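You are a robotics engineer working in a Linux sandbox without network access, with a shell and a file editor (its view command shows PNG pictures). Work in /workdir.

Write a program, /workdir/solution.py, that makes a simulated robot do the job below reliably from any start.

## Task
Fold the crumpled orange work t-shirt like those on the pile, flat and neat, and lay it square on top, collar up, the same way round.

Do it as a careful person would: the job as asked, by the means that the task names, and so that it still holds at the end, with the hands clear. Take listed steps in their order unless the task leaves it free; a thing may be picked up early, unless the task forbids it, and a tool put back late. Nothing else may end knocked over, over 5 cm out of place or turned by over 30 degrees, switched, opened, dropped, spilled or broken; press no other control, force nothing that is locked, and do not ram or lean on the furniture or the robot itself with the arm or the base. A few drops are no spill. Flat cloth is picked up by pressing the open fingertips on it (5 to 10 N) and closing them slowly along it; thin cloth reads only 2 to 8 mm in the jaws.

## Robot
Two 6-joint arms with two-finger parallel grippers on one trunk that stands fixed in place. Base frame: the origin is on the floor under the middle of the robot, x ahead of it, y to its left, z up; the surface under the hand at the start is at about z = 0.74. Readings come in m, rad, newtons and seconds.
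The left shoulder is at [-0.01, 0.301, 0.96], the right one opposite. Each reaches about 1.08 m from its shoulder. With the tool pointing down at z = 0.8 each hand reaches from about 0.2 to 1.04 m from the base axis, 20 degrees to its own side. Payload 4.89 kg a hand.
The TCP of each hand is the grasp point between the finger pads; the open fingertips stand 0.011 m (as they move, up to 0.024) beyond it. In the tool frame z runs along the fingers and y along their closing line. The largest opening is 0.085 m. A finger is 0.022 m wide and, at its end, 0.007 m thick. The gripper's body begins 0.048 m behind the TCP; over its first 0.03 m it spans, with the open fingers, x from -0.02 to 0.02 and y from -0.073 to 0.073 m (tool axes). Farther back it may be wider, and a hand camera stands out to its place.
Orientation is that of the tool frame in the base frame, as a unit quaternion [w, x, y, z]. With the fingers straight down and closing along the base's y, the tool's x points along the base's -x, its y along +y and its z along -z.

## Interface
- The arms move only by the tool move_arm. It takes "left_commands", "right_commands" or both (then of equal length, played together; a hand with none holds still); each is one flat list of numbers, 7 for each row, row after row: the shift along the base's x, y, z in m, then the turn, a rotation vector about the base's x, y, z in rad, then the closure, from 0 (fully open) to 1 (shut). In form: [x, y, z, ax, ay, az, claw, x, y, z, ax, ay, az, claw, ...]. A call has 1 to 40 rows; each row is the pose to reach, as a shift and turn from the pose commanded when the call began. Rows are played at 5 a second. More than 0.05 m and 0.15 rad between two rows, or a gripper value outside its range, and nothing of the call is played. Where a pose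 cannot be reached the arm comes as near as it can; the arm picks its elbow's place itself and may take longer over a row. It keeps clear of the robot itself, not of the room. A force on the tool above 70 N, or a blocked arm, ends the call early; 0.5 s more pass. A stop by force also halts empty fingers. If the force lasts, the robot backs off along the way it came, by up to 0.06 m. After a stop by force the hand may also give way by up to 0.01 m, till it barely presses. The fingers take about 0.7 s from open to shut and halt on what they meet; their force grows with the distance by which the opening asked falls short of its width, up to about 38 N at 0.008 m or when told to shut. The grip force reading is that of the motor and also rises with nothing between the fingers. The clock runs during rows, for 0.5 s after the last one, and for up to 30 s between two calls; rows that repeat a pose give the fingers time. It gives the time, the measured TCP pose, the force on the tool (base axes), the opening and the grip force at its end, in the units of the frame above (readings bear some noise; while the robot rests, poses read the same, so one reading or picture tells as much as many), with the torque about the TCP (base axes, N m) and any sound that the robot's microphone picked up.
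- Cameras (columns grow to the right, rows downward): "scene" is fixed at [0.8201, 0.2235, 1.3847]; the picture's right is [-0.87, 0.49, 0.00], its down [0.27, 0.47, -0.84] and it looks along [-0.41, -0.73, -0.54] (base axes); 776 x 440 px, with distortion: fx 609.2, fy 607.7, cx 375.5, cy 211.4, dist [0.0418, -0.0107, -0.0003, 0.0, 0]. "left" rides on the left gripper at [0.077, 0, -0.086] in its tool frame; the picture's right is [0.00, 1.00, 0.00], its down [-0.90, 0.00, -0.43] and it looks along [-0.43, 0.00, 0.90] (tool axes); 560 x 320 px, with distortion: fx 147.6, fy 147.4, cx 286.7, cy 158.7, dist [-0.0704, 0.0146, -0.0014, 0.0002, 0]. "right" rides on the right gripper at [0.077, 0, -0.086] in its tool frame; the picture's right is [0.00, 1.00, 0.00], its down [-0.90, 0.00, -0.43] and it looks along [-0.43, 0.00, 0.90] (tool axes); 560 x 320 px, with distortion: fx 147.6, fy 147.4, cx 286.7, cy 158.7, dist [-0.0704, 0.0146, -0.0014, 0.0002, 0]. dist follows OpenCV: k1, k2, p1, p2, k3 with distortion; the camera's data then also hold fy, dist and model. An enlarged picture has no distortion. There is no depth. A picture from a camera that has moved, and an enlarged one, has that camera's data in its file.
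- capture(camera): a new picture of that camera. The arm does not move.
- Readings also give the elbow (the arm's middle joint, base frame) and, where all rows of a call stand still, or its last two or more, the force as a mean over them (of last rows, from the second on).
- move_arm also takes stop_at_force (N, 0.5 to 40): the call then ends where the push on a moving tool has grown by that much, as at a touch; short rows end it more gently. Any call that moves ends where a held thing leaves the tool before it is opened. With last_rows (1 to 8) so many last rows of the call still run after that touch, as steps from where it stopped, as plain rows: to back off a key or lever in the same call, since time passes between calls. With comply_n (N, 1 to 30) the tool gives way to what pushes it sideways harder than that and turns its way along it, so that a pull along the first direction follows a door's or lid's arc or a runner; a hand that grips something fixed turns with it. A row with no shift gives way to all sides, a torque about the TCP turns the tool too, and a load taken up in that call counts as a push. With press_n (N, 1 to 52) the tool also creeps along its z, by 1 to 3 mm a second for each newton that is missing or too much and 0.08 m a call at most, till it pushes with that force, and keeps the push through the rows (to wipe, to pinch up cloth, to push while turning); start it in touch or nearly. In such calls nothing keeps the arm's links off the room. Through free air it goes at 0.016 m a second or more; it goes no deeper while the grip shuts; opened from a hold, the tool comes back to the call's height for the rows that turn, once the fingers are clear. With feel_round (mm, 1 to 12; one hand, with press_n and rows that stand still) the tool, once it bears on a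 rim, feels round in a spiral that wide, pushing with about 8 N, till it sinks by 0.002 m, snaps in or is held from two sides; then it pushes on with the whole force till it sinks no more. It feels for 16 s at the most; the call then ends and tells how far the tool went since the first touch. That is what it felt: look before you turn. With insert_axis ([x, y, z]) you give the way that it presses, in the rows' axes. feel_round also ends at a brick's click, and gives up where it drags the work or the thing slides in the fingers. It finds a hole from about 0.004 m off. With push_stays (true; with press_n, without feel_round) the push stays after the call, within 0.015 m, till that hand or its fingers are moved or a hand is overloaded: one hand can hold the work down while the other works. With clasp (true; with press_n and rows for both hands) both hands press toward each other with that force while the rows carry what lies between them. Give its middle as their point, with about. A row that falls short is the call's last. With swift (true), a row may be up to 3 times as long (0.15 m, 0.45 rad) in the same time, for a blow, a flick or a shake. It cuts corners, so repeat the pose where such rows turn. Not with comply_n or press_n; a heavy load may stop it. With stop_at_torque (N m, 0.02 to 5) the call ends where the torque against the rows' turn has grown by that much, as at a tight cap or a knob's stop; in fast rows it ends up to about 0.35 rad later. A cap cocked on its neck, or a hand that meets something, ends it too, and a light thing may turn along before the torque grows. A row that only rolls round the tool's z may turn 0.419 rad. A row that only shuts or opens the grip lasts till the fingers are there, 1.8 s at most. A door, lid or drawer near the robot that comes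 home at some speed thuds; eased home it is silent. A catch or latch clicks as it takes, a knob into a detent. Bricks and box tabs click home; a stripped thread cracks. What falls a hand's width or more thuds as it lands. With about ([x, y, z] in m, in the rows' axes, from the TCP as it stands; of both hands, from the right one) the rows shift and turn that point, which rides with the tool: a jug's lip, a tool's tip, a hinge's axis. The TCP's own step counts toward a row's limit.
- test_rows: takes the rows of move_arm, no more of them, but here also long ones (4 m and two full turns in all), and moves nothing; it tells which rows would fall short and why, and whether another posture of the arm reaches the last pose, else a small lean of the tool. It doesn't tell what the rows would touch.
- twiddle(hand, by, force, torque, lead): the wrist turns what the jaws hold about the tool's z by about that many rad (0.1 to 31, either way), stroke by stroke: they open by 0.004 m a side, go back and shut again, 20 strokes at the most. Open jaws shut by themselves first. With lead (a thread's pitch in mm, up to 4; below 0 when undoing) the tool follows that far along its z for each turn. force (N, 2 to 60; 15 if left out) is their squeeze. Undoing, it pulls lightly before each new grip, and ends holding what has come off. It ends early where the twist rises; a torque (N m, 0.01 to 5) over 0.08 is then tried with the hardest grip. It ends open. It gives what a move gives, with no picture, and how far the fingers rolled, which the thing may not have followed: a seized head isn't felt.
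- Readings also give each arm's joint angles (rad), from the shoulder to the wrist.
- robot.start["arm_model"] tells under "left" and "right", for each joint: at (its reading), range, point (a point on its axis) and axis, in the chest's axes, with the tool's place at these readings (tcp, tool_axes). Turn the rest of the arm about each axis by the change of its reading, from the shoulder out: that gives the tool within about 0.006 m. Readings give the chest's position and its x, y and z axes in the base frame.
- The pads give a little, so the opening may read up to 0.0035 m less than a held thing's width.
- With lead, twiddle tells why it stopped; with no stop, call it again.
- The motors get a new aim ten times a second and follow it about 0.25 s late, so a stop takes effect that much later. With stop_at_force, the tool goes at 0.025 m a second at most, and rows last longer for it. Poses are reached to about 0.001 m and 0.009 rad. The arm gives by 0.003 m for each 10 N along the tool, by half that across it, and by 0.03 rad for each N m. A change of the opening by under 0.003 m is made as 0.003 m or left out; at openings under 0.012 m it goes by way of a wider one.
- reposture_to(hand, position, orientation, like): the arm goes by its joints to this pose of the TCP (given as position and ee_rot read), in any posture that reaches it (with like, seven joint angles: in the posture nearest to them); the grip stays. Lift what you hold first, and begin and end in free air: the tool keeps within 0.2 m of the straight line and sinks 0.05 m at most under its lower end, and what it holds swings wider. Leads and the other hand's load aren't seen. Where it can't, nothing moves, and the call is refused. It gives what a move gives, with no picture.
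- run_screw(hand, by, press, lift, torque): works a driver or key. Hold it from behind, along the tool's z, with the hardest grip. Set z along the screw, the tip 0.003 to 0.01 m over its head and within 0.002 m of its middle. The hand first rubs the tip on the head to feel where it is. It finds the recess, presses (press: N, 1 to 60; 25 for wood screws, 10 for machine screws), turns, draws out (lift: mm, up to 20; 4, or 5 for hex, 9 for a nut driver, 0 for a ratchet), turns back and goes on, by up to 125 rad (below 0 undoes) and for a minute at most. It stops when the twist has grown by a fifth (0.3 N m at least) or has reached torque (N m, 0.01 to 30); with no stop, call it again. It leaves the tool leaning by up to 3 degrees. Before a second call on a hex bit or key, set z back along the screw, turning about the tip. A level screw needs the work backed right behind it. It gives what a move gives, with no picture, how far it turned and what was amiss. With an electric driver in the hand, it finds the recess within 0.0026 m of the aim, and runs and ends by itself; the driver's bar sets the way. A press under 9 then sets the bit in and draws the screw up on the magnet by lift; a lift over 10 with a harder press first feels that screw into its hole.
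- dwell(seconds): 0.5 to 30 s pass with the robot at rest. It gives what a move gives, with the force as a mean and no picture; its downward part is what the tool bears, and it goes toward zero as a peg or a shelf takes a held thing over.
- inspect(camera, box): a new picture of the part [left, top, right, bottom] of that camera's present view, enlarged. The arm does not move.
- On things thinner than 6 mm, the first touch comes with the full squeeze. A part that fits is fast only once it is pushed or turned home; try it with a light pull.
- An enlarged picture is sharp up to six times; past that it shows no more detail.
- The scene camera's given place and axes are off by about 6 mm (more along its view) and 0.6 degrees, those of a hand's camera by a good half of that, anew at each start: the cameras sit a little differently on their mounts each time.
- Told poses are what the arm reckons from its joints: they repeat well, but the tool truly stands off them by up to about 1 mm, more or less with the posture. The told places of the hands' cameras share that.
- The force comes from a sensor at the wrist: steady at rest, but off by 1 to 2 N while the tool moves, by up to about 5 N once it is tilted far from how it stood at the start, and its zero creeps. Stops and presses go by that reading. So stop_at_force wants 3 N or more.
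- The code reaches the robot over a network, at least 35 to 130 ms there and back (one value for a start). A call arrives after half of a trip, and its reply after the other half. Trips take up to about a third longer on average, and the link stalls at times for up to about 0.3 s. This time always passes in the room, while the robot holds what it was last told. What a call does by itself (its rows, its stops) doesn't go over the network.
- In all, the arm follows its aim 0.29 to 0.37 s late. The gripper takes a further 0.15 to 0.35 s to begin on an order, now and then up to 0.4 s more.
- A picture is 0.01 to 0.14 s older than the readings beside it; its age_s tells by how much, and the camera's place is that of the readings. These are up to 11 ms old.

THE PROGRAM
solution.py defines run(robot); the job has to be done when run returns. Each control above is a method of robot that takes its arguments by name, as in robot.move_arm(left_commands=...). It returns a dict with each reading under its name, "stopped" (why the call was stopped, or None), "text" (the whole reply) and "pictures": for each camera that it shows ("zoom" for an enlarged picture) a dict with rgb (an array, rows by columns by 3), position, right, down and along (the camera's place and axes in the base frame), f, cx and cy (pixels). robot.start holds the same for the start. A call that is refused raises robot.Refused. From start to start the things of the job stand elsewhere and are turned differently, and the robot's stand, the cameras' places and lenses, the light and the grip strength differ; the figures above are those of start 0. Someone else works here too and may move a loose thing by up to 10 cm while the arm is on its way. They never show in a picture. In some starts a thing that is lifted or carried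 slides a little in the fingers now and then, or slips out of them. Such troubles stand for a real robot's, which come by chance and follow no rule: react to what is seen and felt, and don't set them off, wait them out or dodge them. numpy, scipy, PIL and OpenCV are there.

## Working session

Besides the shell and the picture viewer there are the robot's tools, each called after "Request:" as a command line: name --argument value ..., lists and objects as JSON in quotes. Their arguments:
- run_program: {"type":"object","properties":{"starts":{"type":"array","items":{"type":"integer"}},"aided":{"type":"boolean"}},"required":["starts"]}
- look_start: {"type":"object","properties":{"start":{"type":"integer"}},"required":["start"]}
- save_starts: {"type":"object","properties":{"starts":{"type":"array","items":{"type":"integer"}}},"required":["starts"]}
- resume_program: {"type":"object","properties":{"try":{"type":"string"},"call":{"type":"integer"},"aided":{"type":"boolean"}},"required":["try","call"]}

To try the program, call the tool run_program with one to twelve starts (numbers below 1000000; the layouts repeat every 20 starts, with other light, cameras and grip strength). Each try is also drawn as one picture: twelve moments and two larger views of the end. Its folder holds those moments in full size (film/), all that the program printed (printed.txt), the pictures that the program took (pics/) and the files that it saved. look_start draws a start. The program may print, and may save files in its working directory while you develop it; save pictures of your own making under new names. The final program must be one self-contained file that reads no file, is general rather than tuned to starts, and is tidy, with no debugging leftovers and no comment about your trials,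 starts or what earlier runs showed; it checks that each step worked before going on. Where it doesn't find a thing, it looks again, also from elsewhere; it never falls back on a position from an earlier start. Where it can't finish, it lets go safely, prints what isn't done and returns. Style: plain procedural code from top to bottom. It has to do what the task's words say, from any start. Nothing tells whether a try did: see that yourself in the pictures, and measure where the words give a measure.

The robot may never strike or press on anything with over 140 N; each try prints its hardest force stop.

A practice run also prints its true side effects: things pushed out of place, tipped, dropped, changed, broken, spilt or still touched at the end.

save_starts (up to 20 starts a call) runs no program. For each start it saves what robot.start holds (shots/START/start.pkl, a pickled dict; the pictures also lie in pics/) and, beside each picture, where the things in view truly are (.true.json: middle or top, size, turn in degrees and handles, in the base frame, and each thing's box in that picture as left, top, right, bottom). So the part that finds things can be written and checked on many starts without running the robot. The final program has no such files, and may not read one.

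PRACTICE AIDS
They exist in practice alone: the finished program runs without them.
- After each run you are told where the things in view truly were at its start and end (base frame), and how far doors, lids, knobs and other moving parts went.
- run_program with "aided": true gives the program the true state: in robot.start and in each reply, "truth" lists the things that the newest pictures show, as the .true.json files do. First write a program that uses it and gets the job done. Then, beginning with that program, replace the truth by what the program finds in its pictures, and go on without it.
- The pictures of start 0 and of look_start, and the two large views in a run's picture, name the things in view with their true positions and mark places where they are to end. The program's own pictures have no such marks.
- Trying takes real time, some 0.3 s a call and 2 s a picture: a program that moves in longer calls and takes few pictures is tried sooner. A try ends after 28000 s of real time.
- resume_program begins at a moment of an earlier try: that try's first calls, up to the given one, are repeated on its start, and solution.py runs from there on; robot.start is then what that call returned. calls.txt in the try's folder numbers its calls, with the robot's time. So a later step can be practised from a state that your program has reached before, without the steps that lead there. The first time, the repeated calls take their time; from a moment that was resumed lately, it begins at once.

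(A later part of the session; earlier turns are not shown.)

View /workdir/pics/o1.png

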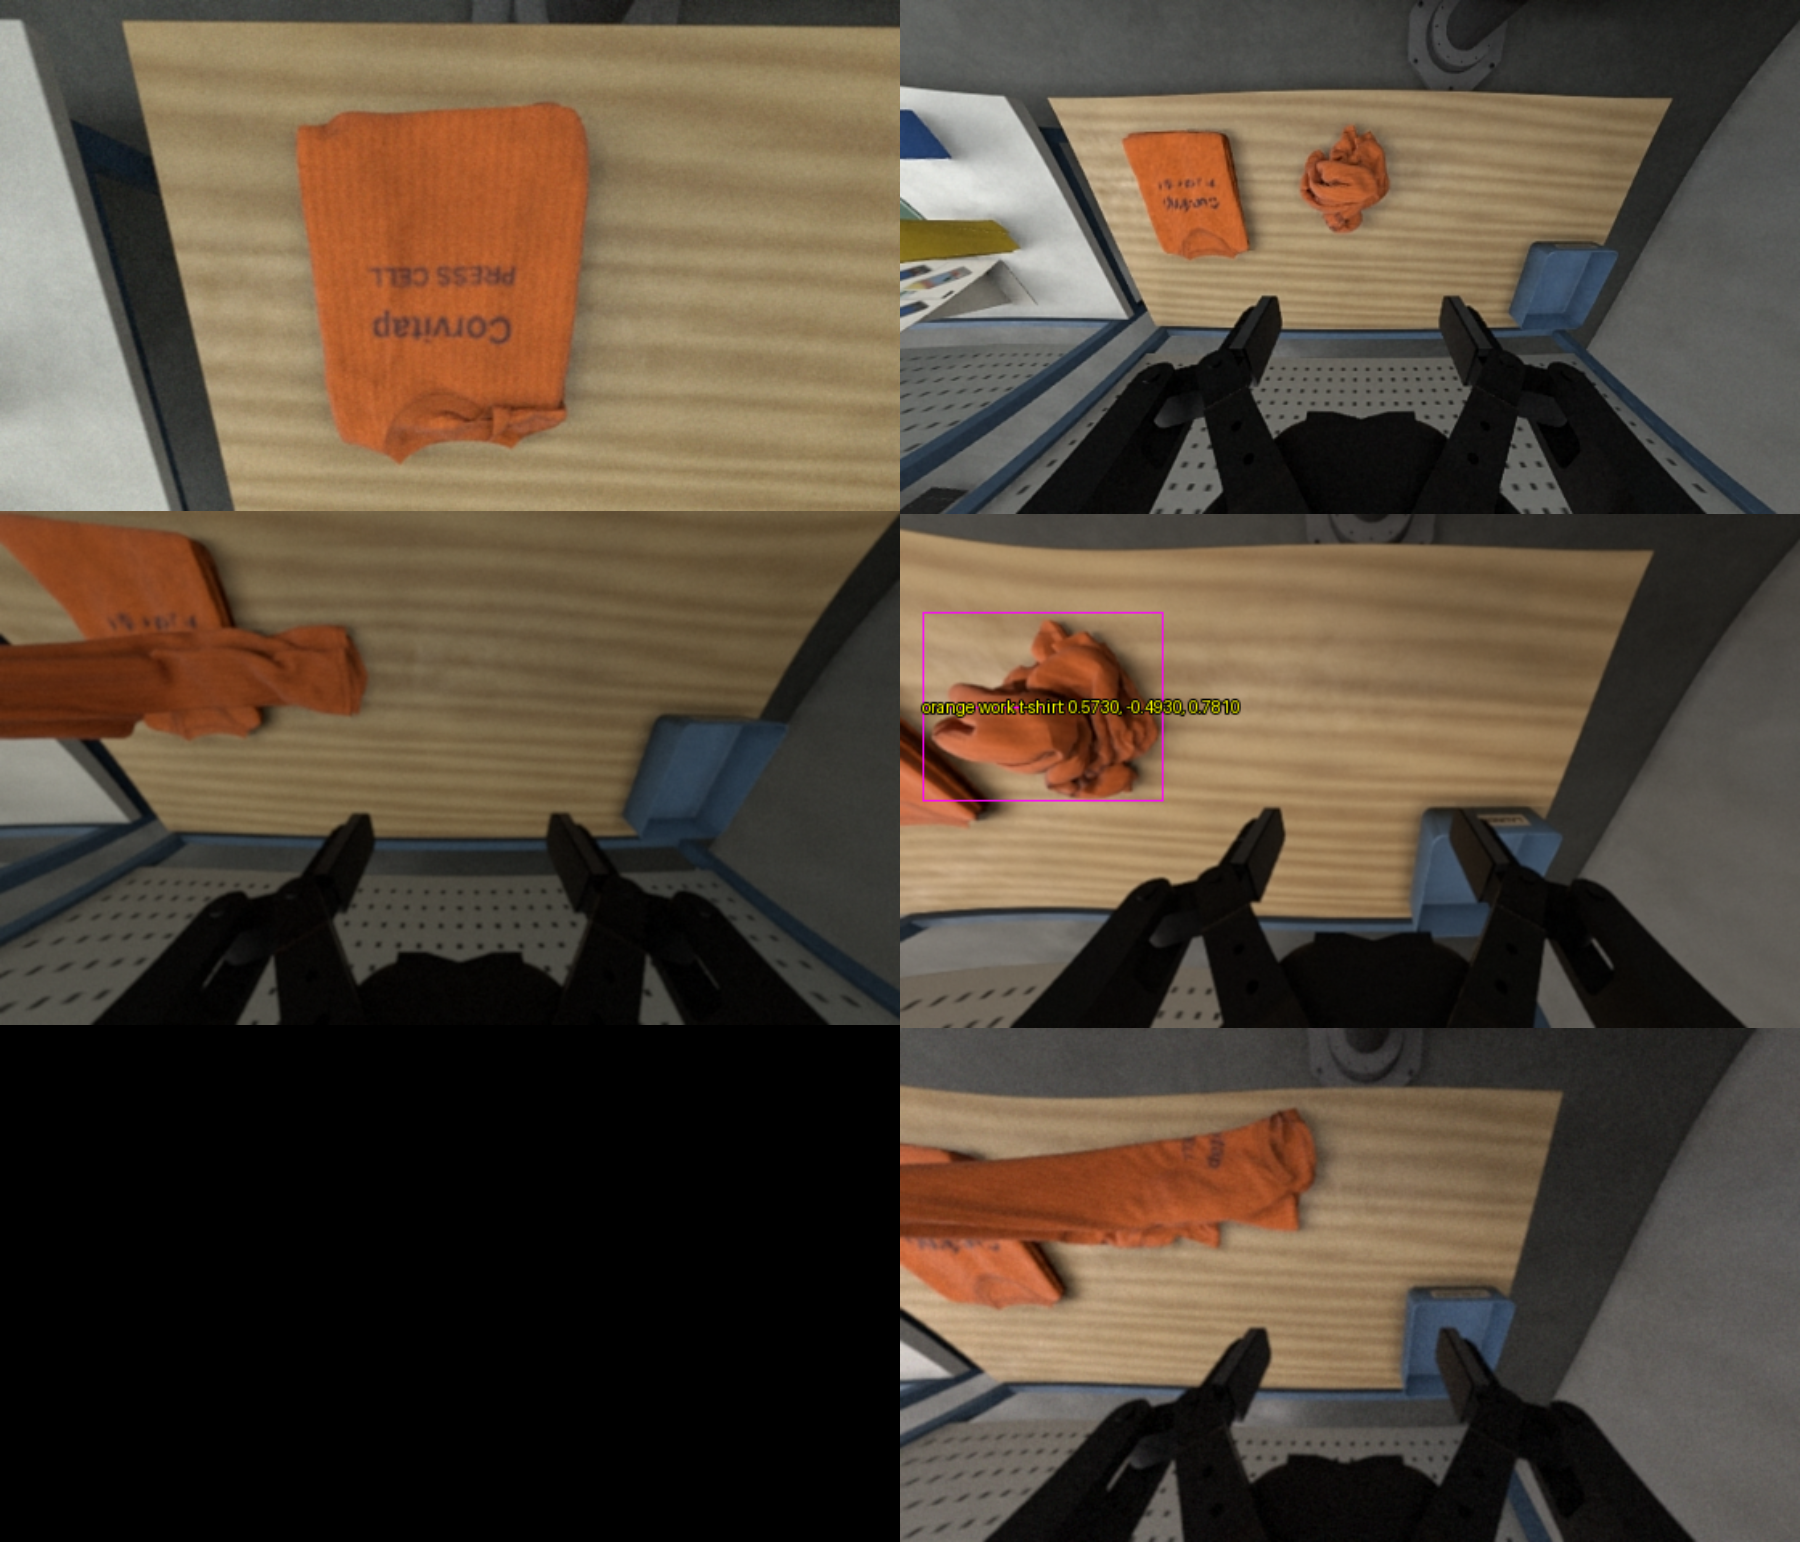

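View /workdir/runs/022_start80/film.png

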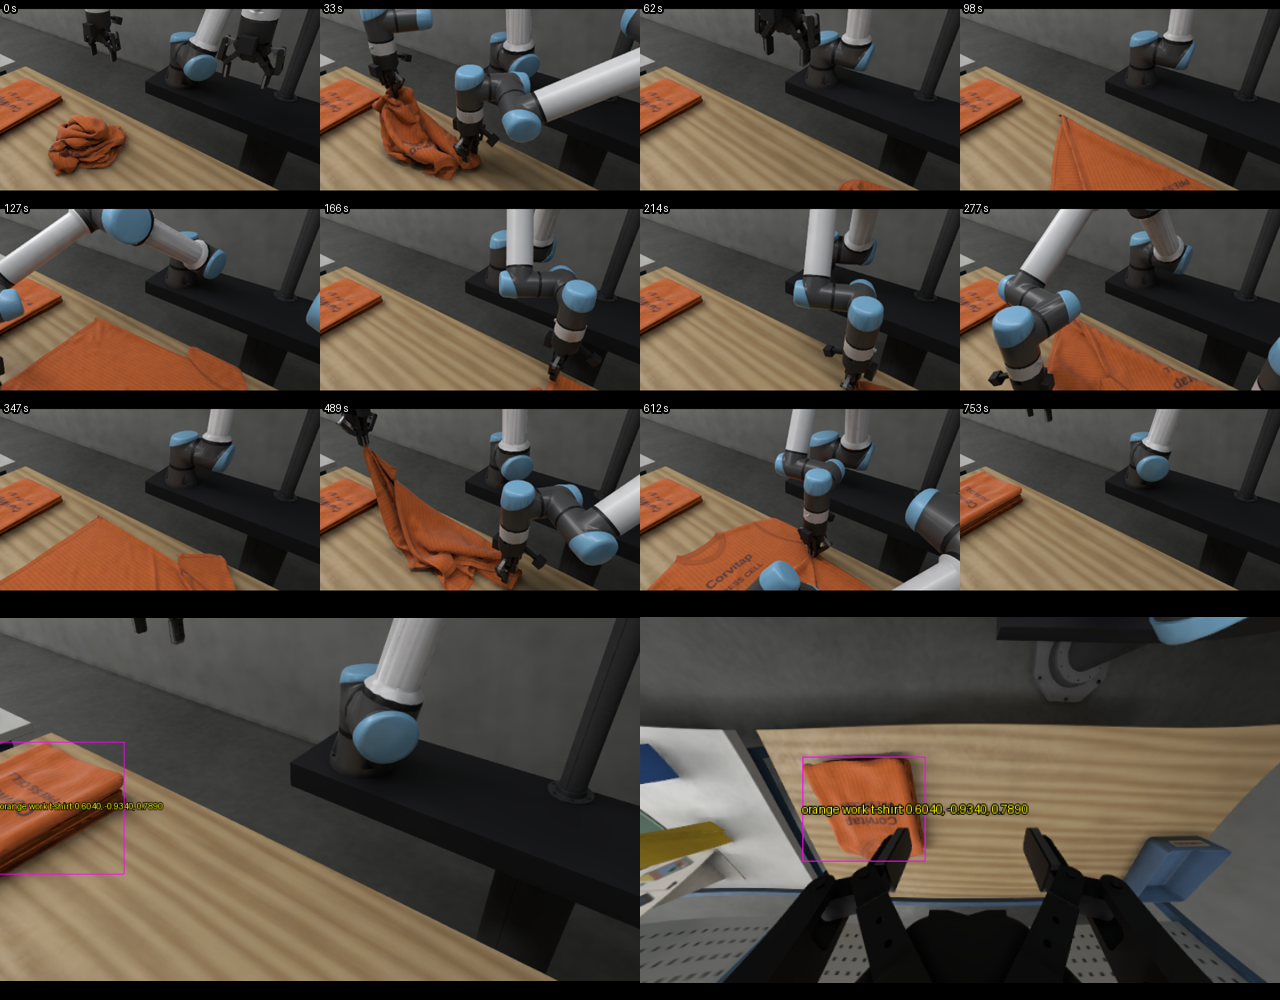

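```bash
cd /workdir/dev; ls; wc -l head.py devlog.py see.py move.py job.py; cat mk.sh; cat head.py; cat devlog.py
```

```text
cs.py
devlog.py
e1.py
e10.py
e11.py
e12.py
e13.py
e14.py
e15.py
e2.py
e3.py
e4.py
e5.py
e6.py
e7.py
e8.py
e9.py
ed.py
fake.py
fl.py
head.py
head_v4.py
job.py
job_lib.py
job_v2.py
job_v3.py
job_v4.py
lg.py
lib0.py
m1.py
m2.py
m3.py
mk.sh
move.py
move_v1.py
move_v2.py
move_v3.py
move_v4.py
o3.py
o4.py
par.py
pk.py
see.py
see_old.py
see_v1.py
see_v2.py
see_v3.py
see_v4.py
sheet.py
show.py
t_fit.py
t_fit2.py
t_fit3.py
t_pile.py
t_room.py
t_v5.py
t_wr.py
vis.py
   20 head.py
   22 devlog.py
  340 see.py
  251 move.py
  453 job.py
 1086 total
#!/bin/bash
cd /workdir/dev; cat head.py devlog.py see.py move.py "$@" > ../solution.py; python3 -c "import ast;ast.parse(open('/workdir/solution.py').read())"
"""Spreads a crumpled t-shirt, folds it and lays it on the pile."""
import re
import time, pickle  # DEV

import cv2
import numpy as np
from scipy.spatial import cKDTree
from scipy.spatial.transform import Rotation

HANDS = ("left", "right")
SIDE = {"left": 1, "right": -1}
OTHER = {"left": "right", "right": "left"}
ARM_BASE = {"left": np.array([0.06, 0.42]), "right": np.array([0.06, -0.42])}
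TABLE = 0.74
PILE_TOP, PILE_WIDTH, PILE_LENGTH = 0.779, 0.286, 0.372
FOLD_AT = 0.313
PATIENCE = 1800

# What the program knows: the robot, its last reply, the commanded poses and what has been seen of the room.
S = {}


def log(*a):  # DEV
    print(*[np.round(x, 3).tolist() if isinstance(x, (np.ndarray, np.floating, float)) else x for x in a], file=S["log"], flush=True)  # DEV
def truth(r=None):  # DEV
    t = [x for x in (r or S["last"]).get("truth", []) if "work" in x["name"]]  # DEV
    return t[0] if t else None  # DEV
def status(tag):  # DEV
    r = S["last"]  # DEV
    log(f"[{tag}] real {time.time()-S['t0']:.0f} call {S['calls']} clk {r['clock']} stop {r['stopped']}", *[f"| {h[0]} {r[h+'_position']} F{r[h+'_ft_force']} w{r[h+'_gripper_width']} g{r[h+'_finger_force']}" for h in HANDS])  # DEV
def keep(name, p):  # DEV
    S["n"] += 1  # DEV
    pickle.dump(p, open(f"p{S['n']:02d}_{name}.pkl", "wb"))  # DEV
    return p  # DEV
def shot(cam, name):  # DEV
    return keep(name, S["robot"].capture(camera=cam)["pictures"][cam])  # DEV
class Counted:  # DEV
    def __init__(self, robot): self.robot, self.start, self.Refused = robot, robot.start, robot.Refused  # DEV
    def __getattr__(self, name):  # DEV
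        S["calls"] += 1  # DEV
        if S["calls"] > 900 or time.time() - S["t0"] > LIMIT: raise SystemError("watchdog")  # DEV
        return getattr(self.robot, name)  # DEV
```

```bash
cd /workdir/dev; cat see.py
```

```text
# ---------------------------------------------------------------- seeing

RES = 0.002
X_TOP, Y_LEFT, ROWS, COLS = 1.3, 1.3, 600, 1300


def spin(a):
    return np.array([[np.cos(a), -np.sin(a)], [np.sin(a), np.cos(a)]])


def place(pose, uv):
    return np.asarray(uv, float) @ spin(pose[2]).T + pose[:2]


def unplace(pose, xy):
    return (np.asarray(xy, float) - pose[:2]) @ spin(pose[2])


def project(pic, points):
    d = np.asarray(points, float) - pic["position"]
    depth = np.maximum(d @ pic["along"], 1e-3)
    x, y = d @ pic["right"] / depth, d @ pic["down"] / depth
    r2 = x * x + y * y
    ok = (depth > 0.01) & (r2 < 6)
    if "dist" in pic:
        k1, k2, p1, p2, k3 = pic["dist"]
        r2 = np.minimum(r2, 6)
        g = 1 + k1 * r2 + k2 * r2 ** 2 + k3 * r2 ** 3
        x, y = x * g + 2 * p1 * x * y + p2 * (r2 + 2 * x * x), y * g + p1 * (r2 + 2 * y * y) + 2 * p2 * x * y
    return np.where(ok, pic["f"] * x + pic["cx"], -999), np.where(ok, pic.get("fy", pic["f"]) * y + pic["cy"], -999)


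def to_cell(xy):
    xy = np.asarray(xy, float)
    return np.stack([(Y_LEFT - xy[..., 1]) / RES, (X_TOP - xy[..., 0]) / RES], -1)


def to_world(cell):
    cell = np.asarray(cell, float)
    return np.stack([X_TOP - cell[..., 1] * RES, Y_LEFT - cell[..., 0] * RES], -1)


GRID = to_world(np.stack(np.meshgrid(np.arange(COLS), np.arange(ROWS)), -1))


def top_view(pic, z):
    """The picture as a map of the level z, seen from straight above."""
    u, v = project(pic, np.dstack([GRID, np.full((ROWS, COLS), z)]))
    return cv2.remap(np.ascontiguousarray(pic["rgb"]), u.astype(np.float32), v.astype(np.float32), cv2.INTER_LINEAR).astype(np.float32)


def orange(view):
    """Where the map shows orange cloth; the edge is put half way between its colour and that of the wood."""
    r, g, b = cv2.split(cv2.GaussianBlur(view, (0, 0), 0.8) + 1)
    red = (r - g) / (r + g)
    sure = (red > 0.24) & (r > 2 * b) & (r > 30)
    near = cv2.dilate(sure.astype(np.uint8), np.ones((9, 9), np.uint8)) > 0
    around = (cv2.dilate(sure.astype(np.uint8), np.ones((41, 41), np.uint8)) > 0) & ~near & (r > 60) & (r > b)
    if sure.sum() < 200 or around.sum() < 200:
        return sure
    return near & (r > 30) & (red > min(0.26, (np.median(red[sure]) + np.median(red[around])) / 2))


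def blobs(mask, least=0.004):
    """Outlines of the mask's patches in the base frame, the largest first."""
    mask = cv2.morphologyEx(mask.astype(np.uint8), cv2.MORPH_CLOSE, np.ones((3, 3), np.uint8))
    found = [to_world(c[:, 0]) for c in cv2.findContours(mask, cv2.RETR_EXTERNAL, cv2.CHAIN_APPROX_NONE)[0]]
    return sorted([c for c in found if area(c) > least], key=lambda c: -area(c))


def area(ring):
    return cv2.contourArea(np.asarray(ring, np.float32))


def fill(ring):
    return cv2.fillPoly(np.zeros((ROWS, COLS), np.uint8), [np.round(to_cell(ring)).astype(np.int32)], 1) > 0


def within(ring, xy):
    return cv2.pointPolygonTest(np.asarray(ring, np.float32), (float(xy[0]), float(xy[1])), False) > 0


def resample(ring, step):
    ring = np.vstack([ring, ring[:1]])
    s = np.r_[0, np.cumsum(np.linalg.norm(np.diff(ring, axis=0), axis=1))]
    t = np.arange(0, s[-1], step)
    return np.c_[np.interp(t, s, ring[:, 0]), np.interp(t, s, ring[:, 1])]


def outward(ring):
    d = np.roll(ring, -1, 0) - np.roll(ring, 1, 0)
    turn = np.sum(ring[:, 0] * np.roll(ring[:, 1], -1) - ring[:, 1] * np.roll(ring[:, 0], -1))
    return np.sign(turn) * np.c_[d[:, 1], -d[:, 0]] / np.maximum(np.linalg.norm(d, axis=1), 1e-9)[:, None]


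def mirrored(half):
    return resample(np.array(half + [(-u, v) for u, v in half[-2::-1]]), STEP)


# The outlines of the flat shirt (its cut) and of a folded one: u runs across from the middle, v toward the collar.
STEP = 0.007
CUT = mirrored([(0.24, 0), (0.24, 0.39), (0.287, 0.382), (0.358, 0.51), (0.195, 0.612), (0.084, 0.662), (0.069, 0.678), (0.04, 0.661), (0, 0.655)])
FOLDED = mirrored([(0.136, -0.186), (0.141, -0.176), (0.143, 0.138), (0.132, 0.146), (0.084, 0.159), (0.071, 0.172), (0.05, 0.161), (0, 0.159)])
CUT_OUT = outward(CUT)
CUT_WORTH = np.where(CUT[:, 1] > 0.65, 3.0, np.where(CUT[:, 1] > 0.375, 1.0, 0.6))
KNOTS = np.array([(u, v) for u in np.arange(-0.36, 0.37, 0.12) for v in np.arange(0, 0.73, 0.12) if abs(u) < 0.3 or 0.3 < v < 0.65])


def bends(uv):
    """The ways in which the cloth may give at these points of the cut, each at its usual size."""
    uv = np.atleast_2d(uv)
    bumps = np.exp(-np.sum((uv[:, None] - KNOTS) ** 2, -1) / (2 * 0.11 ** 2))
    return np.c_[0.008 * bumps, 0.03 * uv[:, 0], 0.03 * (uv[:, 1] - 0.35)]


FLAT_SHAPE = (CUT, bends(CUT), CUT_WORTH)
FOLDED_SHAPE = (FOLDED, 0.002 * FOLDED, np.ones(len(FOLDED)))


def on_table(fit, uv):
    """Where a point of the cut lies."""
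    uv = np.asarray(uv, float)
    return place(fit["pose"], uv + (bends(uv) @ fit["bend"]).reshape(uv.shape))


def snug(shape, pose, pts, normals):
    """Lays a shape, slightly bent, along an outline, and scores how much of it is met."""
    edge, ways, worth = shape
    count = ways.shape[1]
    bend = np.zeros((count, 2))
    for width in np.repeat([0.03, 0.02, 0.014, 0.01, 0.007], 3):
        q, qn = unplace(pose, pts), normals @ spin(pose[2])
        bent = edge + ways @ bend
        out = outward(bent)
        i = cKDTree(np.c_[bent, 0.02 * out]).query(np.c_[q, 0.02 * qn])[1]
        n, gap = out[i], q - bent[i]
        off = np.sum(gap * n, 1)
        dist = np.hypot(off, np.maximum(0, np.linalg.norm(gap, axis=1) - STEP))
        met = np.exp(-0.5 * (dist / width) ** 2) * np.clip(np.sum(qn * n, 1), 0, 1) ** 4
        w = met * worth[i] / (0.004 + 0.6 * width) ** 2
        J = np.c_[n, q[:, 0] * n[:, 1] - q[:, 1] * n[:, 0], ways[i] * n[:, :1], ways[i] * n[:, 1:]]
        stiff = np.r_[1e3, 1e3, 1e2, np.ones(2 * count)]
        step = np.linalg.solve(J.T @ (J * w[:, None]) + np.diag(stiff), J.T @ (w * off) - np.r_[0, 0, 0, bend.T.ravel()])
        pose = np.r_[place(pose, step[:2]), pose[2] + step[2]]
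        bend = bend + step[3:].reshape(2, -1).T
    dist, j = cKDTree(bent).query(q)
    beyond = (np.sum((q - bent[j]) * out[j], 1) > 0) * np.clip(dist / 0.03 - 0.5, 0, 1)
    score = STEP * np.sum(met * worth[i] - beyond) - 0.008 * np.sum(bend ** 2)
    shown = cKDTree(np.c_[q, 0.012 * qn]).query(np.c_[bent, 0.012 * out])[0] < 0.012
    return {"pose": pose, "bend": bend, "score": score, "met": STEP * met.sum(), "shown": shown}


def fit_shirt(ring):
    """The place of the cut that explains most of an outline: its edges vote, and the best guesses are refined."""
    pts = resample(ring, STEP)
    normals, middle, cell = outward(pts), pts.mean(0), 0.012
    guesses = []
    for a in np.radians(np.arange(0, 360, 6)):
        i, j = np.nonzero(normals @ spin(a) @ CUT_OUT.T > 0.93)
        shift = pts[i] - middle - (CUT[j] - [0, 0.35]) @ spin(a).T
        votes = np.histogram2d(*shift.T, bins=60, range=[[-30 * cell, 30 * cell]] * 2, weights=CUT_WORTH[j])[0]
        votes = cv2.GaussianBlur(votes, (0, 0), 1.3)
        at = np.unravel_index(votes.argmax(), votes.shape)
        guesses.append((votes.max(), np.r_[middle + (np.array(at) - 29.5) * cell - spin(a) @ [0, 0.35], a]))
    fits = [snug(FLAT_SHAPE, pose, pts, normals) for _, pose in sorted(guesses, key=lambda g: -g[0])[:20]]
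    return max(fits, key=lambda f: f["score"])


def shown(fit, u_from, u_to, v_from, v_to):
    """The share of this stretch of the cut's edge that the outline shows."""
    u, v = CUT.T
    return fit["shown"][(u >= min(u_from, u_to)) & (u <= max(u_from, u_to)) & (v >= v_from) & (v <= v_to)].mean()


def shade(view):
    """Blue over red: higher in the work shirt than in those on the pile, and much higher in the lettering."""
    r, _, b = cv2.split(cv2.GaussianBlur(view, (0, 0), 1) + 1)
    return b / r


def lettering(view, chest):
    """The points of dark lettering within a mask."""
    inside = cv2.erode(chest.astype(np.uint8), np.ones((7, 7), np.uint8)) > 0
    if inside.sum() < 100:
        return np.zeros((0, 2))
    r, _, b = (view[inside] + 1).T
    return GRID[inside][(r < 0.85 * np.median(r)) & (b / r > 1.5 * np.median(b / r))]


def creased(view, part):
    """The area within a mask that lies in the shade of sharp creases."""
    red = view[..., 0]
    ink = shade(view) > 1.35 * np.median(shade(view)[part])
    plain = (part & (cv2.dilate(ink.astype(np.uint8), np.ones((7, 7), np.uint8)) == 0)).astype(np.float32)
    fine, broad = [cv2.GaussianBlur(red * plain, (0, 0), s) / (cv2.GaussianBlur(plain, (0, 0), s) + 1e-6) for s in (1.5, 8)]
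    return np.sum((plain > 0) & (fine < 0.9 * broad)) * RES ** 2


def box(u, v_from, v_to):
    return np.array([(-u, v_from), (u, v_from), (u, v_to), (-u, v_to)])


def off_table(xy):
    """Which of these points lie over the table's edges, or too near them for a pinch."""
    return (xy[:, 0] < S["front"] + 0.022) | (xy[:, 1] > S["end"] - 0.05)


def inset(ring, xy, depth):
    """The point on the table nearest to xy that lies at least this deep within an outline."""
    deep = cv2.distanceTransform(fill(ring).astype(np.uint8), cv2.DIST_L2, 5) * RES
    inner = GRID[deep >= min(depth, deep.max())]
    return inner[(np.linalg.norm(inner - xy, axis=1) + off_table(inner)).argmin()]


def tip(ring, toward, pointed=0.0):
    """A spot just within the outline's farthest point on the table in a direction; pointed favours its corners."""
    mask = fill(ring)
    cloth, blunt = GRID[mask], cv2.GaussianBlur(mask.astype(np.float32), (0, 0), 0.02 / RES)[mask]
    off = off_table(cloth)
    end = (cloth @ toward - pointed * blunt - 9 * off).argmax()
    return cloth[(np.linalg.norm(cloth - cloth[end], axis=1) < 0.04) & (off == off[end])].mean(0)


def pile_in(pic, guess=None):
    """The pile's pose, with v toward its collar, or None; near a guess, a part of its outline is enough."""
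    fits = []
    for ring in blobs(orange(top_view(pic, PILE_TOP - 0.009)), 0.07):
        pts = resample(ring, STEP)
        if guess is not None:
            fits += [fit for fit in [snug(FOLDED_SHAPE, guess, pts, outward(pts))] if fit["met"] > 0.55]
        if area(ring) < 0.125:
            middle, _, degrees = cv2.minAreaRect(ring.astype(np.float32))
            turned = [snug(FOLDED_SHAPE, np.r_[middle, np.radians(degrees + a)], pts, outward(pts)) for a in (0, 90, 180, 270)]
            fits += [fit for fit in turned if fit["met"] > 0.85]
    if not fits:
        return None
    x, y, turn = max(fits, key=lambda fit: fit["met"])["pose"]
    return np.array([x, y, np.arctan2(np.sin(turn), np.cos(turn))])


def pile_cover(pic):
    """What the pile hides of the table's map in this picture."""
    foot = place(S["pile"], box(PILE_WIDTH / 2 + 0.018, -PILE_LENGTH / 2 - 0.018, PILE_LENGTH / 2 + 0.012))
    eye = np.asarray(pic["position"])
    top = eye[:2] + (foot - eye[:2]) * (eye[2] - TABLE) / (eye[2] - PILE_TOP)
    return fill(cv2.convexHull(np.vstack([foot, top]).astype(np.float32))[:, 0])


def cloth_in(pic):
    """The table's map from a picture, and the outlines of the loose cloth in it, the largest first."""
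    view = top_view(pic, TABLE + 0.005)
    return view, blobs(orange(view) & ~pile_cover(pic))


def room_in(pic):
    """The x of the table's front edge, the y of its left end as far as it shows, and the near right corner of the bin on it."""
    r, _, b = cv2.split(cv2.GaussianBlur(top_view(pic, TABLE), (0, 0), 2) + 1)
    warmth = (r - b) / (r + b)
    top = blobs((warmth > 0.13) & (r > 40))[0]
    front = np.percentile(top[np.abs(top[:, 1] - S["pile"][1] - 0.2) < 0.3, 0], 20)
    x, y = GRID[..., 0], GRID[..., 1]
    blue = blobs((warmth < -0.1) & (b > 35) & (x > front) & (x < front + 0.68) & (y > S["pile"][1]), 0.02)
    return front, top[:, 1].max(), blue[0].min(0) if blue else np.array([front, top[:, 1].max()])


def collar_in(u, v):
    """The middle and the width of the collar, from its two tips on an outline."""
    left, right = [u[(v - (np.abs(u - at) > 0.045)).argmax()] for at in (-0.07, 0.07)]
    return (left + right) / 2, right - left


def halved(view, ring, pose):
    """Measures the shirt folded in half near this pose: a frame on the fold below the collar, and the length; None if it is untidy."""
    u, v = unplace(pose, ring).T
    along_fold = (u > -0.09) & (u < 0.18) & (v < 0.12)
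    if along_fold.sum() < 100 or v.max() < 0.3:
        return None
    slope, level = np.polyfit(u[along_fold], v[along_fold], 1)
    rough = np.std(v[along_fold] - slope * u[along_fold])
    pose = np.r_[place(pose, [0, level]), pose[2] + np.arctan(slope)]
    pts = resample(ring, STEP)
    upper = unplace(pose, pts)[:, 1] > 0.24
    fit = snug(FLAT_SHAPE, np.r_[place(pose, [0, -FOLD_AT]), pose[2]], pts[upper], outward(pts)[upper])
    pose[:2] = place(pose, [unplace(pose, on_table(fit, [0, 0.66]))[0], 0])
    u, v = unplace(pose, ring).T
    length, side = v[np.abs(u) < 0.1].max(initial=0), u[(v > 0.015) & (v < 0.045)].max(initial=0)
    shoulders = v[np.abs(np.abs(u) - 0.18) < 0.04].max(initial=0)
    chest = fill(place(pose, box(0.15, 0.015, 0.255)))
    letters = unplace(pose, lettering(view, chest & fill(ring)))
    log("half", pose, "creases", creased(view, chest) * 1e4, "length", length, "rough", rough, "sides", side, u[(v > 0.015) & (v < 0.045)].min(initial=0), "drop", length - shoulders, "collar", shown(fit, -0.11, 0.11, 0.64, 0.7), np.array(collar_in(u, v)), "print", letters.mean(0) if len(letters) else None)  # DEV
    in_shape = 0.345 < length < 0.383 and side > 0.18 and 0.022 < length - shoulders and shown(fit, -0.11, 0.11, 0.64, 0.7) > 0.6
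    smooth = rough < 0.006 and creased(view, chest) < 9e-4 and len(letters) > 0 and abs(letters[:, 0].mean()) < 0.028
    return {"pose": pose, "length": length} if in_shape and smooth else None


def pile_shade(pic):
    return np.median(shade(top_view(pic, PILE_TOP))[fill(place(S["pile"], box(0.08, -0.15, 0.08)))])


def on_pile(pic):
    """The map of the pile's top, and the outline of the work shirt where it lies on it (None if it doesn't)."""
    view = top_view(pic, PILE_TOP + 0.015)
    own = cv2.morphologyEx((orange(view) & (shade(view) > S["pile shade"] + 0.022)).astype(np.uint8), cv2.MORPH_OPEN, np.ones((5, 5), np.uint8))
    top = fill(place(S["pile"], FOLDED))
    found = [ring for ring in blobs(own) if np.sum(fill(ring) & top) * RES ** 2 > 0.025]
    return view, found[0] if found else None


def overhang(ring):
    """By how much an outline stands out over a folded shirt in the pile's place, along its left, right, fold and collar edges."""
    q = unplace(S["pile"], ring)
    edges = []
    for axis, sign, spots in ((0, -1, np.arange(-0.16, 0.115, 0.015)), (0, 1, np.arange(-0.16, 0.115, 0.015)),
                              (1, -1, np.arange(-0.11, 0.115, 0.01)), (1, 1, np.r_[-0.115, -0.1, -0.04:0.045:0.02, 0.1, 0.115])):
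        ends = [[(sign * p[np.abs(p[:, 1 - axis] - at) < 0.006, axis]).max(initial=0) for at in spots] for p in (q, FOLDED)]
        edges.append(np.subtract(*ends))
    return edges


def faults(view, ring, margin):
    """What is amiss with the shirt on the pile, or comes within this margin of being so."""
    if ring is None:
        return ["it is not on the pile"]
    edges = overhang(ring)
    level = np.array([np.median(edge) for edge in edges]) - [0, 0, 0, 0.004]
    u, v = unplace(S["pile"], ring).T
    farthest = np.array([-u.min(), u.max(), -v.min(), v.max()]) - np.repeat([PILE_WIDTH, PILE_LENGTH], 2) / 2
    letters = unplace(S["pile"], lettering(view, fill(ring) & fill(place(S["pile"], box(0.12, -0.12, 0.07)))))
    creases = creased(view, fill(place(S["pile"], box(0.115, -0.16, 0.07))))
    middle, width = collar_in(u, v)
    log("PACKET", S["n"], S["pile"], "creases", creases * 1e4, "level", level, "min", np.array([e.min() for e in edges]), "far", farthest, "collar", middle - (level[1] - level[0]) / 2, width, "print", len(letters) * RES ** 2 * 1e4, letters.mean(0) if len(letters) else None)  # DEV
    checks = {"its size is off": np.abs(level.reshape(2, 2).sum(1)).max() > 0.024 - margin,
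              "its edges are off the pile's": max(np.abs(level).max(), farthest.max() - 0.002) > 0.023 - margin,
              "it is not square": min(edge.min() for edge in edges) < -0.03,
              "something sticks out": (farthest - level).max() > 0.015 - margin / 2,
              "it is creased": creases > 10e-4,
              "its collar is not in the middle": abs(middle - (level[1] - level[0]) / 2) > 0.025 - margin or width < 0.11,
              "its front does not show": len(letters) * RES ** 2 < 7e-4 or abs(letters[:, 0].mean()) > 0.04 - margin}
    return [fault for fault, found in checks.items() if found]
```

```bash
cd /workdir/dev; cat move.py
```

```text
# ---------------------------------------------------------------- moving

def begin(robot):
    S.update(log=open("log.txt", "w"), t0=time.time(), n=0, calls=0); robot = Counted(robot)  # DEV
    S.update(robot=robot, last=robot.dwell(seconds=0.5), pos={}, rot={}, claw={})
    for h in HANDS:
        adopt_pose(h)
        S["claw"][h] = float(np.clip(1 - S["last"][h + "_gripper_width"] / 0.085, 0, 1))
        if S["claw"][h] > 0.85: S["claw"][h] = 1.0  # DEV


def adopt_pose(h):
    w, x, y, z = S["last"][h + "_ee_rot"]
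    S["pos"][h], S["rot"][h] = np.array(S["last"][h + "_position"], float), Rotation.from_quat([x, y, z, w])


def tool(yaw=0.0, tilt=0.0, toward=0.0):
    """Fingers down and turned by yaw, then leaned by tilt so that they point toward an azimuth (degrees)."""
    a = np.radians(toward)
    lean = Rotation.from_rotvec(np.radians(tilt) * np.array([np.sin(a), -np.cos(a), 0]))
    return lean * Rotation.from_euler("z", yaw, degrees=True) * Rotation.from_quat([0, 1, 0, 0])


def strain(h, pos, rot):
    """By how much the wrist is too far from its shoulder, or too near it, for this pose."""
    along = rot.apply([0, 0, 1])
    wrist = np.asarray(pos) - 0.242 * along
    d = wrist[:2] - ARM_BASE[h]
    r = max(np.linalg.norm(d), 0.14)
    a = np.arctan2(d[1], d[0]) + SIDE[h] * np.arcsin(0.134 / r)
    link = np.cross(along, [-np.sin(a), np.cos(a), 0])
    link /= max(np.linalg.norm(link), 1e-6)
    span = np.hypot(np.sqrt(r * r - 0.134 ** 2) - 0.1 * (link[0] * np.cos(a) + link[1] * np.sin(a)), wrist[2] - 0.1 * link[2] - 0.96)
    return max(0, span - 0.795, 0.34 - np.hypot(r, max(0, wrist[2] - 1.15)))


def aim(h, pos, yaw, claw=None):
    """A waypoint that puts the shut fingertips at pos, as nearly straight down as the arm's reach allows."""
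    d = np.asarray(pos)[:2] - ARM_BASE[h]
    tilts = range(0, 91, 3) if np.linalg.norm(d) > 0.4 else range(0, -46, -3)
    rots = [tool(yaw, t, np.degrees(np.arctan2(d[1], d[0]))) for t in tilts]
    return min([(pos - rot.apply([0, 0, 0.024]), rot, claw) for rot in rots], key=lambda w: strain(h, *w[:2]))


def commands(paths):
    return {h + "_commands": [float(v) for pos, rot, claw in path for v in (*(pos - S["pos"][h]), *(rot * S["rot"][h].inv()).as_rotvec(), claw)]
            for h, path in paths.items()}


def play(paths, **options):
    """Plays a list of (position, rotation, closure) for each hand; a row that falls short is passed over."""
    count, done = len(next(iter(paths.values()))), 0
    while done < count:
        lead = route({h: [path[done]] for h, path in paths.items()})
        rows = {h: (lead[h] + path[done + 1:])[:40] for h, path in paths.items()}
        reply = S["last"] = S["robot"].move_arm(**commands(rows), **options)
        short = [int(row) for key in reply if "out of reach" in key for row in re.findall(r"row (\d+)", str(reply[key]))]
        for key in reply:  # DEV
            if "reach" in key or "sound" in key: log("    !", key[:12], str(reply[key])[:120], [np.round(reply[h + "_position"], 3).tolist() for h in paths])  # DEV
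        for h in paths:
            played = min([len(rows[h])] + short)
            S["pos"][h], S["rot"][h], S["claw"][h] = rows[h][played - 1]
            if short or reply["stopped"] or "press_n" in options:
                adopt_pose(h)
        if reply["stopped"]:
            log("    ! stopped", reply["stopped"])  # DEV
            return False
        done += max(1, played + 1 - len(lead[h]))
    return not short


def route(goals, step=0.048):
    """Rows along waypoints (position, rotation, closure), equally many for each hand; None keeps a value."""
    here = {h: (S["pos"][h], S["rot"][h], S["claw"][h]) for h in goals}
    paths = {h: [] for h in goals}
    for k in range(max(len(way) for way in goals.values())):
        there, turn, count = {}, {}, 1
        for h, way in goals.items():
            asked = (list(way[k] if k < len(way) else ()) + [None] * 3)[:3]
            there[h] = [old if new is None else new for old, new in zip(here[h], asked)]
            there[h][0] = np.array(there[h][0], float)
            turn[h] = (there[h][1] * here[h][1].inv()).as_rotvec()
            count = max(count, int(np.ceil(max(np.linalg.norm(there[h][0] - here[h][0]) / step, np.linalg.norm(turn[h]) / 0.14) - 1e-6)))
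        for h in goals:
            (p0, r0, c0), (p1, _, c1) = here[h], there[h]
            paths[h] += [(p0 + (p1 - p0) * f, Rotation.from_rotvec(turn[h] * f) * r0, float(np.clip(c0 + (c1 - c0) * f, 0, 1))) for f in np.arange(1, count + 1) / count]
        here = there
    return paths


def go(goals, step=0.048, **options):
    return play(route(goals, step), **options)


def in_reach(goals):
    """Whether the arms can follow these waypoints without meeting each other; nothing moves."""
    paths = {h: path[::-1 - len(path) // 40][::-1] for h, path in route(goals).items()}
    text = S["robot"].test_rows(**commands(paths))["text"]
    if "every row is in reach" not in text or "fall short" in text: log("    ? test", text[:200].replace("\n", " "))  # DEV
    return "fall short" not in text


def raised(h, z):
    """A waypoint straight above the hand, at least at the height z."""
    return (np.r_[S["pos"][h][:2], max(z, S["pos"][h][2])],)


def holds(h):
    return S["last"][h + "_gripper_width"] > 0.0012


def let_go(hands, claw=0.4):
    go({h: [(None, None, claw), ()] for h in hands})


def fingertips(claw):
    """How far the fingertips stand beyond the TCP at this closure."""
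    s = (0.0425 * (1 - claw) - 0.0048) / 0.05715
    return 0.024 - 0.05715 * (1 - np.sqrt(1 - s * s))


def bearing(h, xy):
    """The yaw in degrees at which the arm's last joint stands in the middle of its range."""
    d = np.asarray(xy)[:2] - ARM_BASE[h]
    return np.degrees(np.arctan2(d[1], d[0]) + SIDE[h] * np.arcsin(min(1, 0.134 / np.linalg.norm(d))))


def in_bin(xy, rot):
    """How deep the gripper's body or its camera would reach into the bin's room, with the fingertips at xy."""
    body = xy + rot.apply([(0, 0.075, -0.07), (0, -0.075, -0.07), (0.11, 0.03, -0.1), (0.11, -0.03, -0.1), (-0.045, 0, -0.12)])[:, :2]
    return max(0, (body - S["bin"] + 0.015).min(1).max())


def pinch_pose(h, xy, turn=0.0, wanted=90, aside=-1.0):
    """A pose in which both fingertips meet the table, closing as nearly across a line of this turn as the arm allows.

    The wrist keeps at least aside toward the hand's own side. Gives the rotation, the yaw against the line and the strain."""
    options, neutral = [], bearing(h, xy)
    for yaw in range(-135, 136, 15):
        for tilt in range(-45, 46, 5):
            rot = tool(turn + yaw, tilt, turn + yaw)
            along = rot.apply([0, 0, 1])
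            short = strain(h, np.r_[xy, TABLE + 0.05] - 0.024 * along, rot) + max(0, aside + SIDE[h] * 0.266 * along[1])
            short += in_bin(xy, rot) + (abs(turn + yaw - neutral) > 150 or abs(turn + yaw) > 170)
            awkward = abs(abs(yaw) - 90) + 0.6 * abs(tilt) + max(0, abs(tilt) - 25) + 10 * (yaw * wanted < 0)
            options.append((awkward + 5000 * short, rot, yaw, short))
    return min(options, key=lambda option: option[0])[1:]


def reachable(h, xy):
    return pinch_pose(h, xy)[2] < 0.01


def pinch(spots, level=TABLE, claw=0.55):
    """Presses the parted fingertips on the cloth at each hand's (xy, rotation) and closes them slowly.

    Tells whether all hold cloth; None if the spots are out of reach."""
    def over(h, up):
        xy, rot = spots[h]
        return np.r_[xy, level + up + 0.011 * abs(rot.apply([1, 0, 0])[2])] - fingertips(claw) * rot.apply([0, 0, 1])

    approach = {h: [raised(h, 0.92), (over(h, 0.14) - 0.03 * rot.apply([0, 0, 1]) * [1, 1, 0], rot, claw), (over(h, 0.035),), ()] for h, (_, rot) in spots.items()}
    if any(in_bin(*spot) > 0.01 for spot in spots.values()) or not in_reach(approach):
        return None
    go(approach)
    if any(np.linalg.norm(S["last"][h + "_position"] - over(h, 0.035)) > 0.015 for h in spots):
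        status("pinch not reached")  # DEV
        return None
    go({h: [(over(h, 0.006),)] for h in spots}, step=0.02, stop_at_force=8)
    play({h: [(S["pos"][h], S["rot"][h], c) for c in [claw, *np.linspace(claw, 1, 6), 1.0, 1.0]] for h in spots}, press_n=7)
    status("closed")  # DEV
    go({h: [(S["pos"][h] + [0, 0, 0.012],), ()] for h in spots}, step=0.005)
    status("pinched")  # DEV
    return all(holds(h) for h in spots)


def take_line(a, b, claw=0.55):
    """Pinches a with the left hand and b with the right; the nearer hand leans aside if it must. Gives the line, or None."""
    turn = np.degrees(np.arctan2(b[0] - a[0], a[1] - b[1]))
    spots, nearer = dict(zip(HANDS, (a, b))), HANDS[int(b[0] < a[0])]
    crossed = abs(a[0] - b[0]) > 0.33 and SIDE[nearer] * spots[nearer][1] < -0.05
    for _ in range(2):
        for aside in (-1.0, 0.06, 0.11, 0.16)[int(crossed):]:
            poses = {h: pinch_pose(h, p, turn, aside=aside if h == nearer else -1.0) for h, p in spots.items()}
            log("take", a, b, turn, aside, np.array([poses[h][1:] for h in HANDS]))  # DEV
            held = pinch({h: (spots[h], poses[h][0]) for h in HANDS}, claw=claw)
            if held is not None:
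                line = {"middle": (a + b) / 2, "turn": turn, "length": np.linalg.norm(a - b), "yaw": {h: poses[h][1] for h in HANDS}}
                return line if held else None
        go({h: parked(h) for h in HANDS})
    return None


def carry(line, stations, step=0.048, first=0.0):
    """Moves the held line through stations of (x, y, height, turn in degrees, added length); tells if both hands still hold.

    Before that the hands rise by first, as they stand."""
    ways = {h: [(S["pos"][h] + [0, 0, first],)] if first else [] for h in HANDS}
    for x, y, z, turn, more in stations:
        for h in HANDS:
            xy = [x, y] + spin(np.radians(turn)) @ [0, SIDE[h] * (line["length"] + more) / 2]
            ways[h].append(aim(h, np.r_[xy, z], line["yaw"][h] + turn, 1.0))
    go(ways, step)
    return all(holds(h) for h in HANDS) and not S["last"]["stopped"]


def between(a, b, count):
    return list(np.linspace(a, b, count + 1)[1:])


def lift(line, station):
    """Raises a freshly pinched line to a station."""
    low = np.array([*line["middle"], TABLE + 0.1, line["turn"], 0])
    return carry(line, between(low, station, 4) + [station], first=0.07)


def tauten(most):
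    """Parts the hands along y, by this much at most, till the cloth between them pulls; gives their distance."""
    go({h: [(S["pos"][h] + [0, SIDE[h] * max(most, 0.005) / 2, 0],)] for h in HANDS}, step=0.02, stop_at_force=3)
    status("taut")  # DEV
    return np.linalg.norm(fingertip("left") - fingertip("right"))


def lay(line, drop, x_from, x_to, y, taut):
    """Lets the held cloth hang free, draws it from x_from to x_to while it sinks onto the table, and lets go."""
    first = np.array([x_from, y, TABLE + drop + 0.01, 0, taut])
    here = np.r_[(fingertip("left") + fingertip("right")) / 2, 0, taut]
    if not carry(line, between(here, first + [0, 0, 0.02, 0, 0], 2) + [first] * 3):
        return False
    status("hanging")  # DEV
    last = np.array([x_to - 0.025 * np.sign(x_to - x_from), y, TABLE + 0.03, 0, taut])
    if not carry(line, between(first, last, 5) + [(x_to, y, TABLE + 0.016, 0, max(0, taut - 0.03))] * 2):
        return False
    status("down")  # DEV
    let_go(HANDS)
    return True


def fingertip(h):
    return S["pos"][h] + S["rot"][h].apply([0, 0, 0.024])


def sweep(h, points, yaw, claw):
    """Waypoints that take one hand's fingertips through these points."""
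    points = [fingertip(h)] + [np.array(p, float) for p in points]
    return [aim(h, p, yaw, claw) for a, b in zip(points, points[1:]) for p in between(a, b, 1 + int(np.linalg.norm(b - a) / 0.19))]


def parked(h):
    return [raised(h, 0.95), ([0.42, SIDE[h] * 0.62, 1.15], tool(), 0.0)]
```

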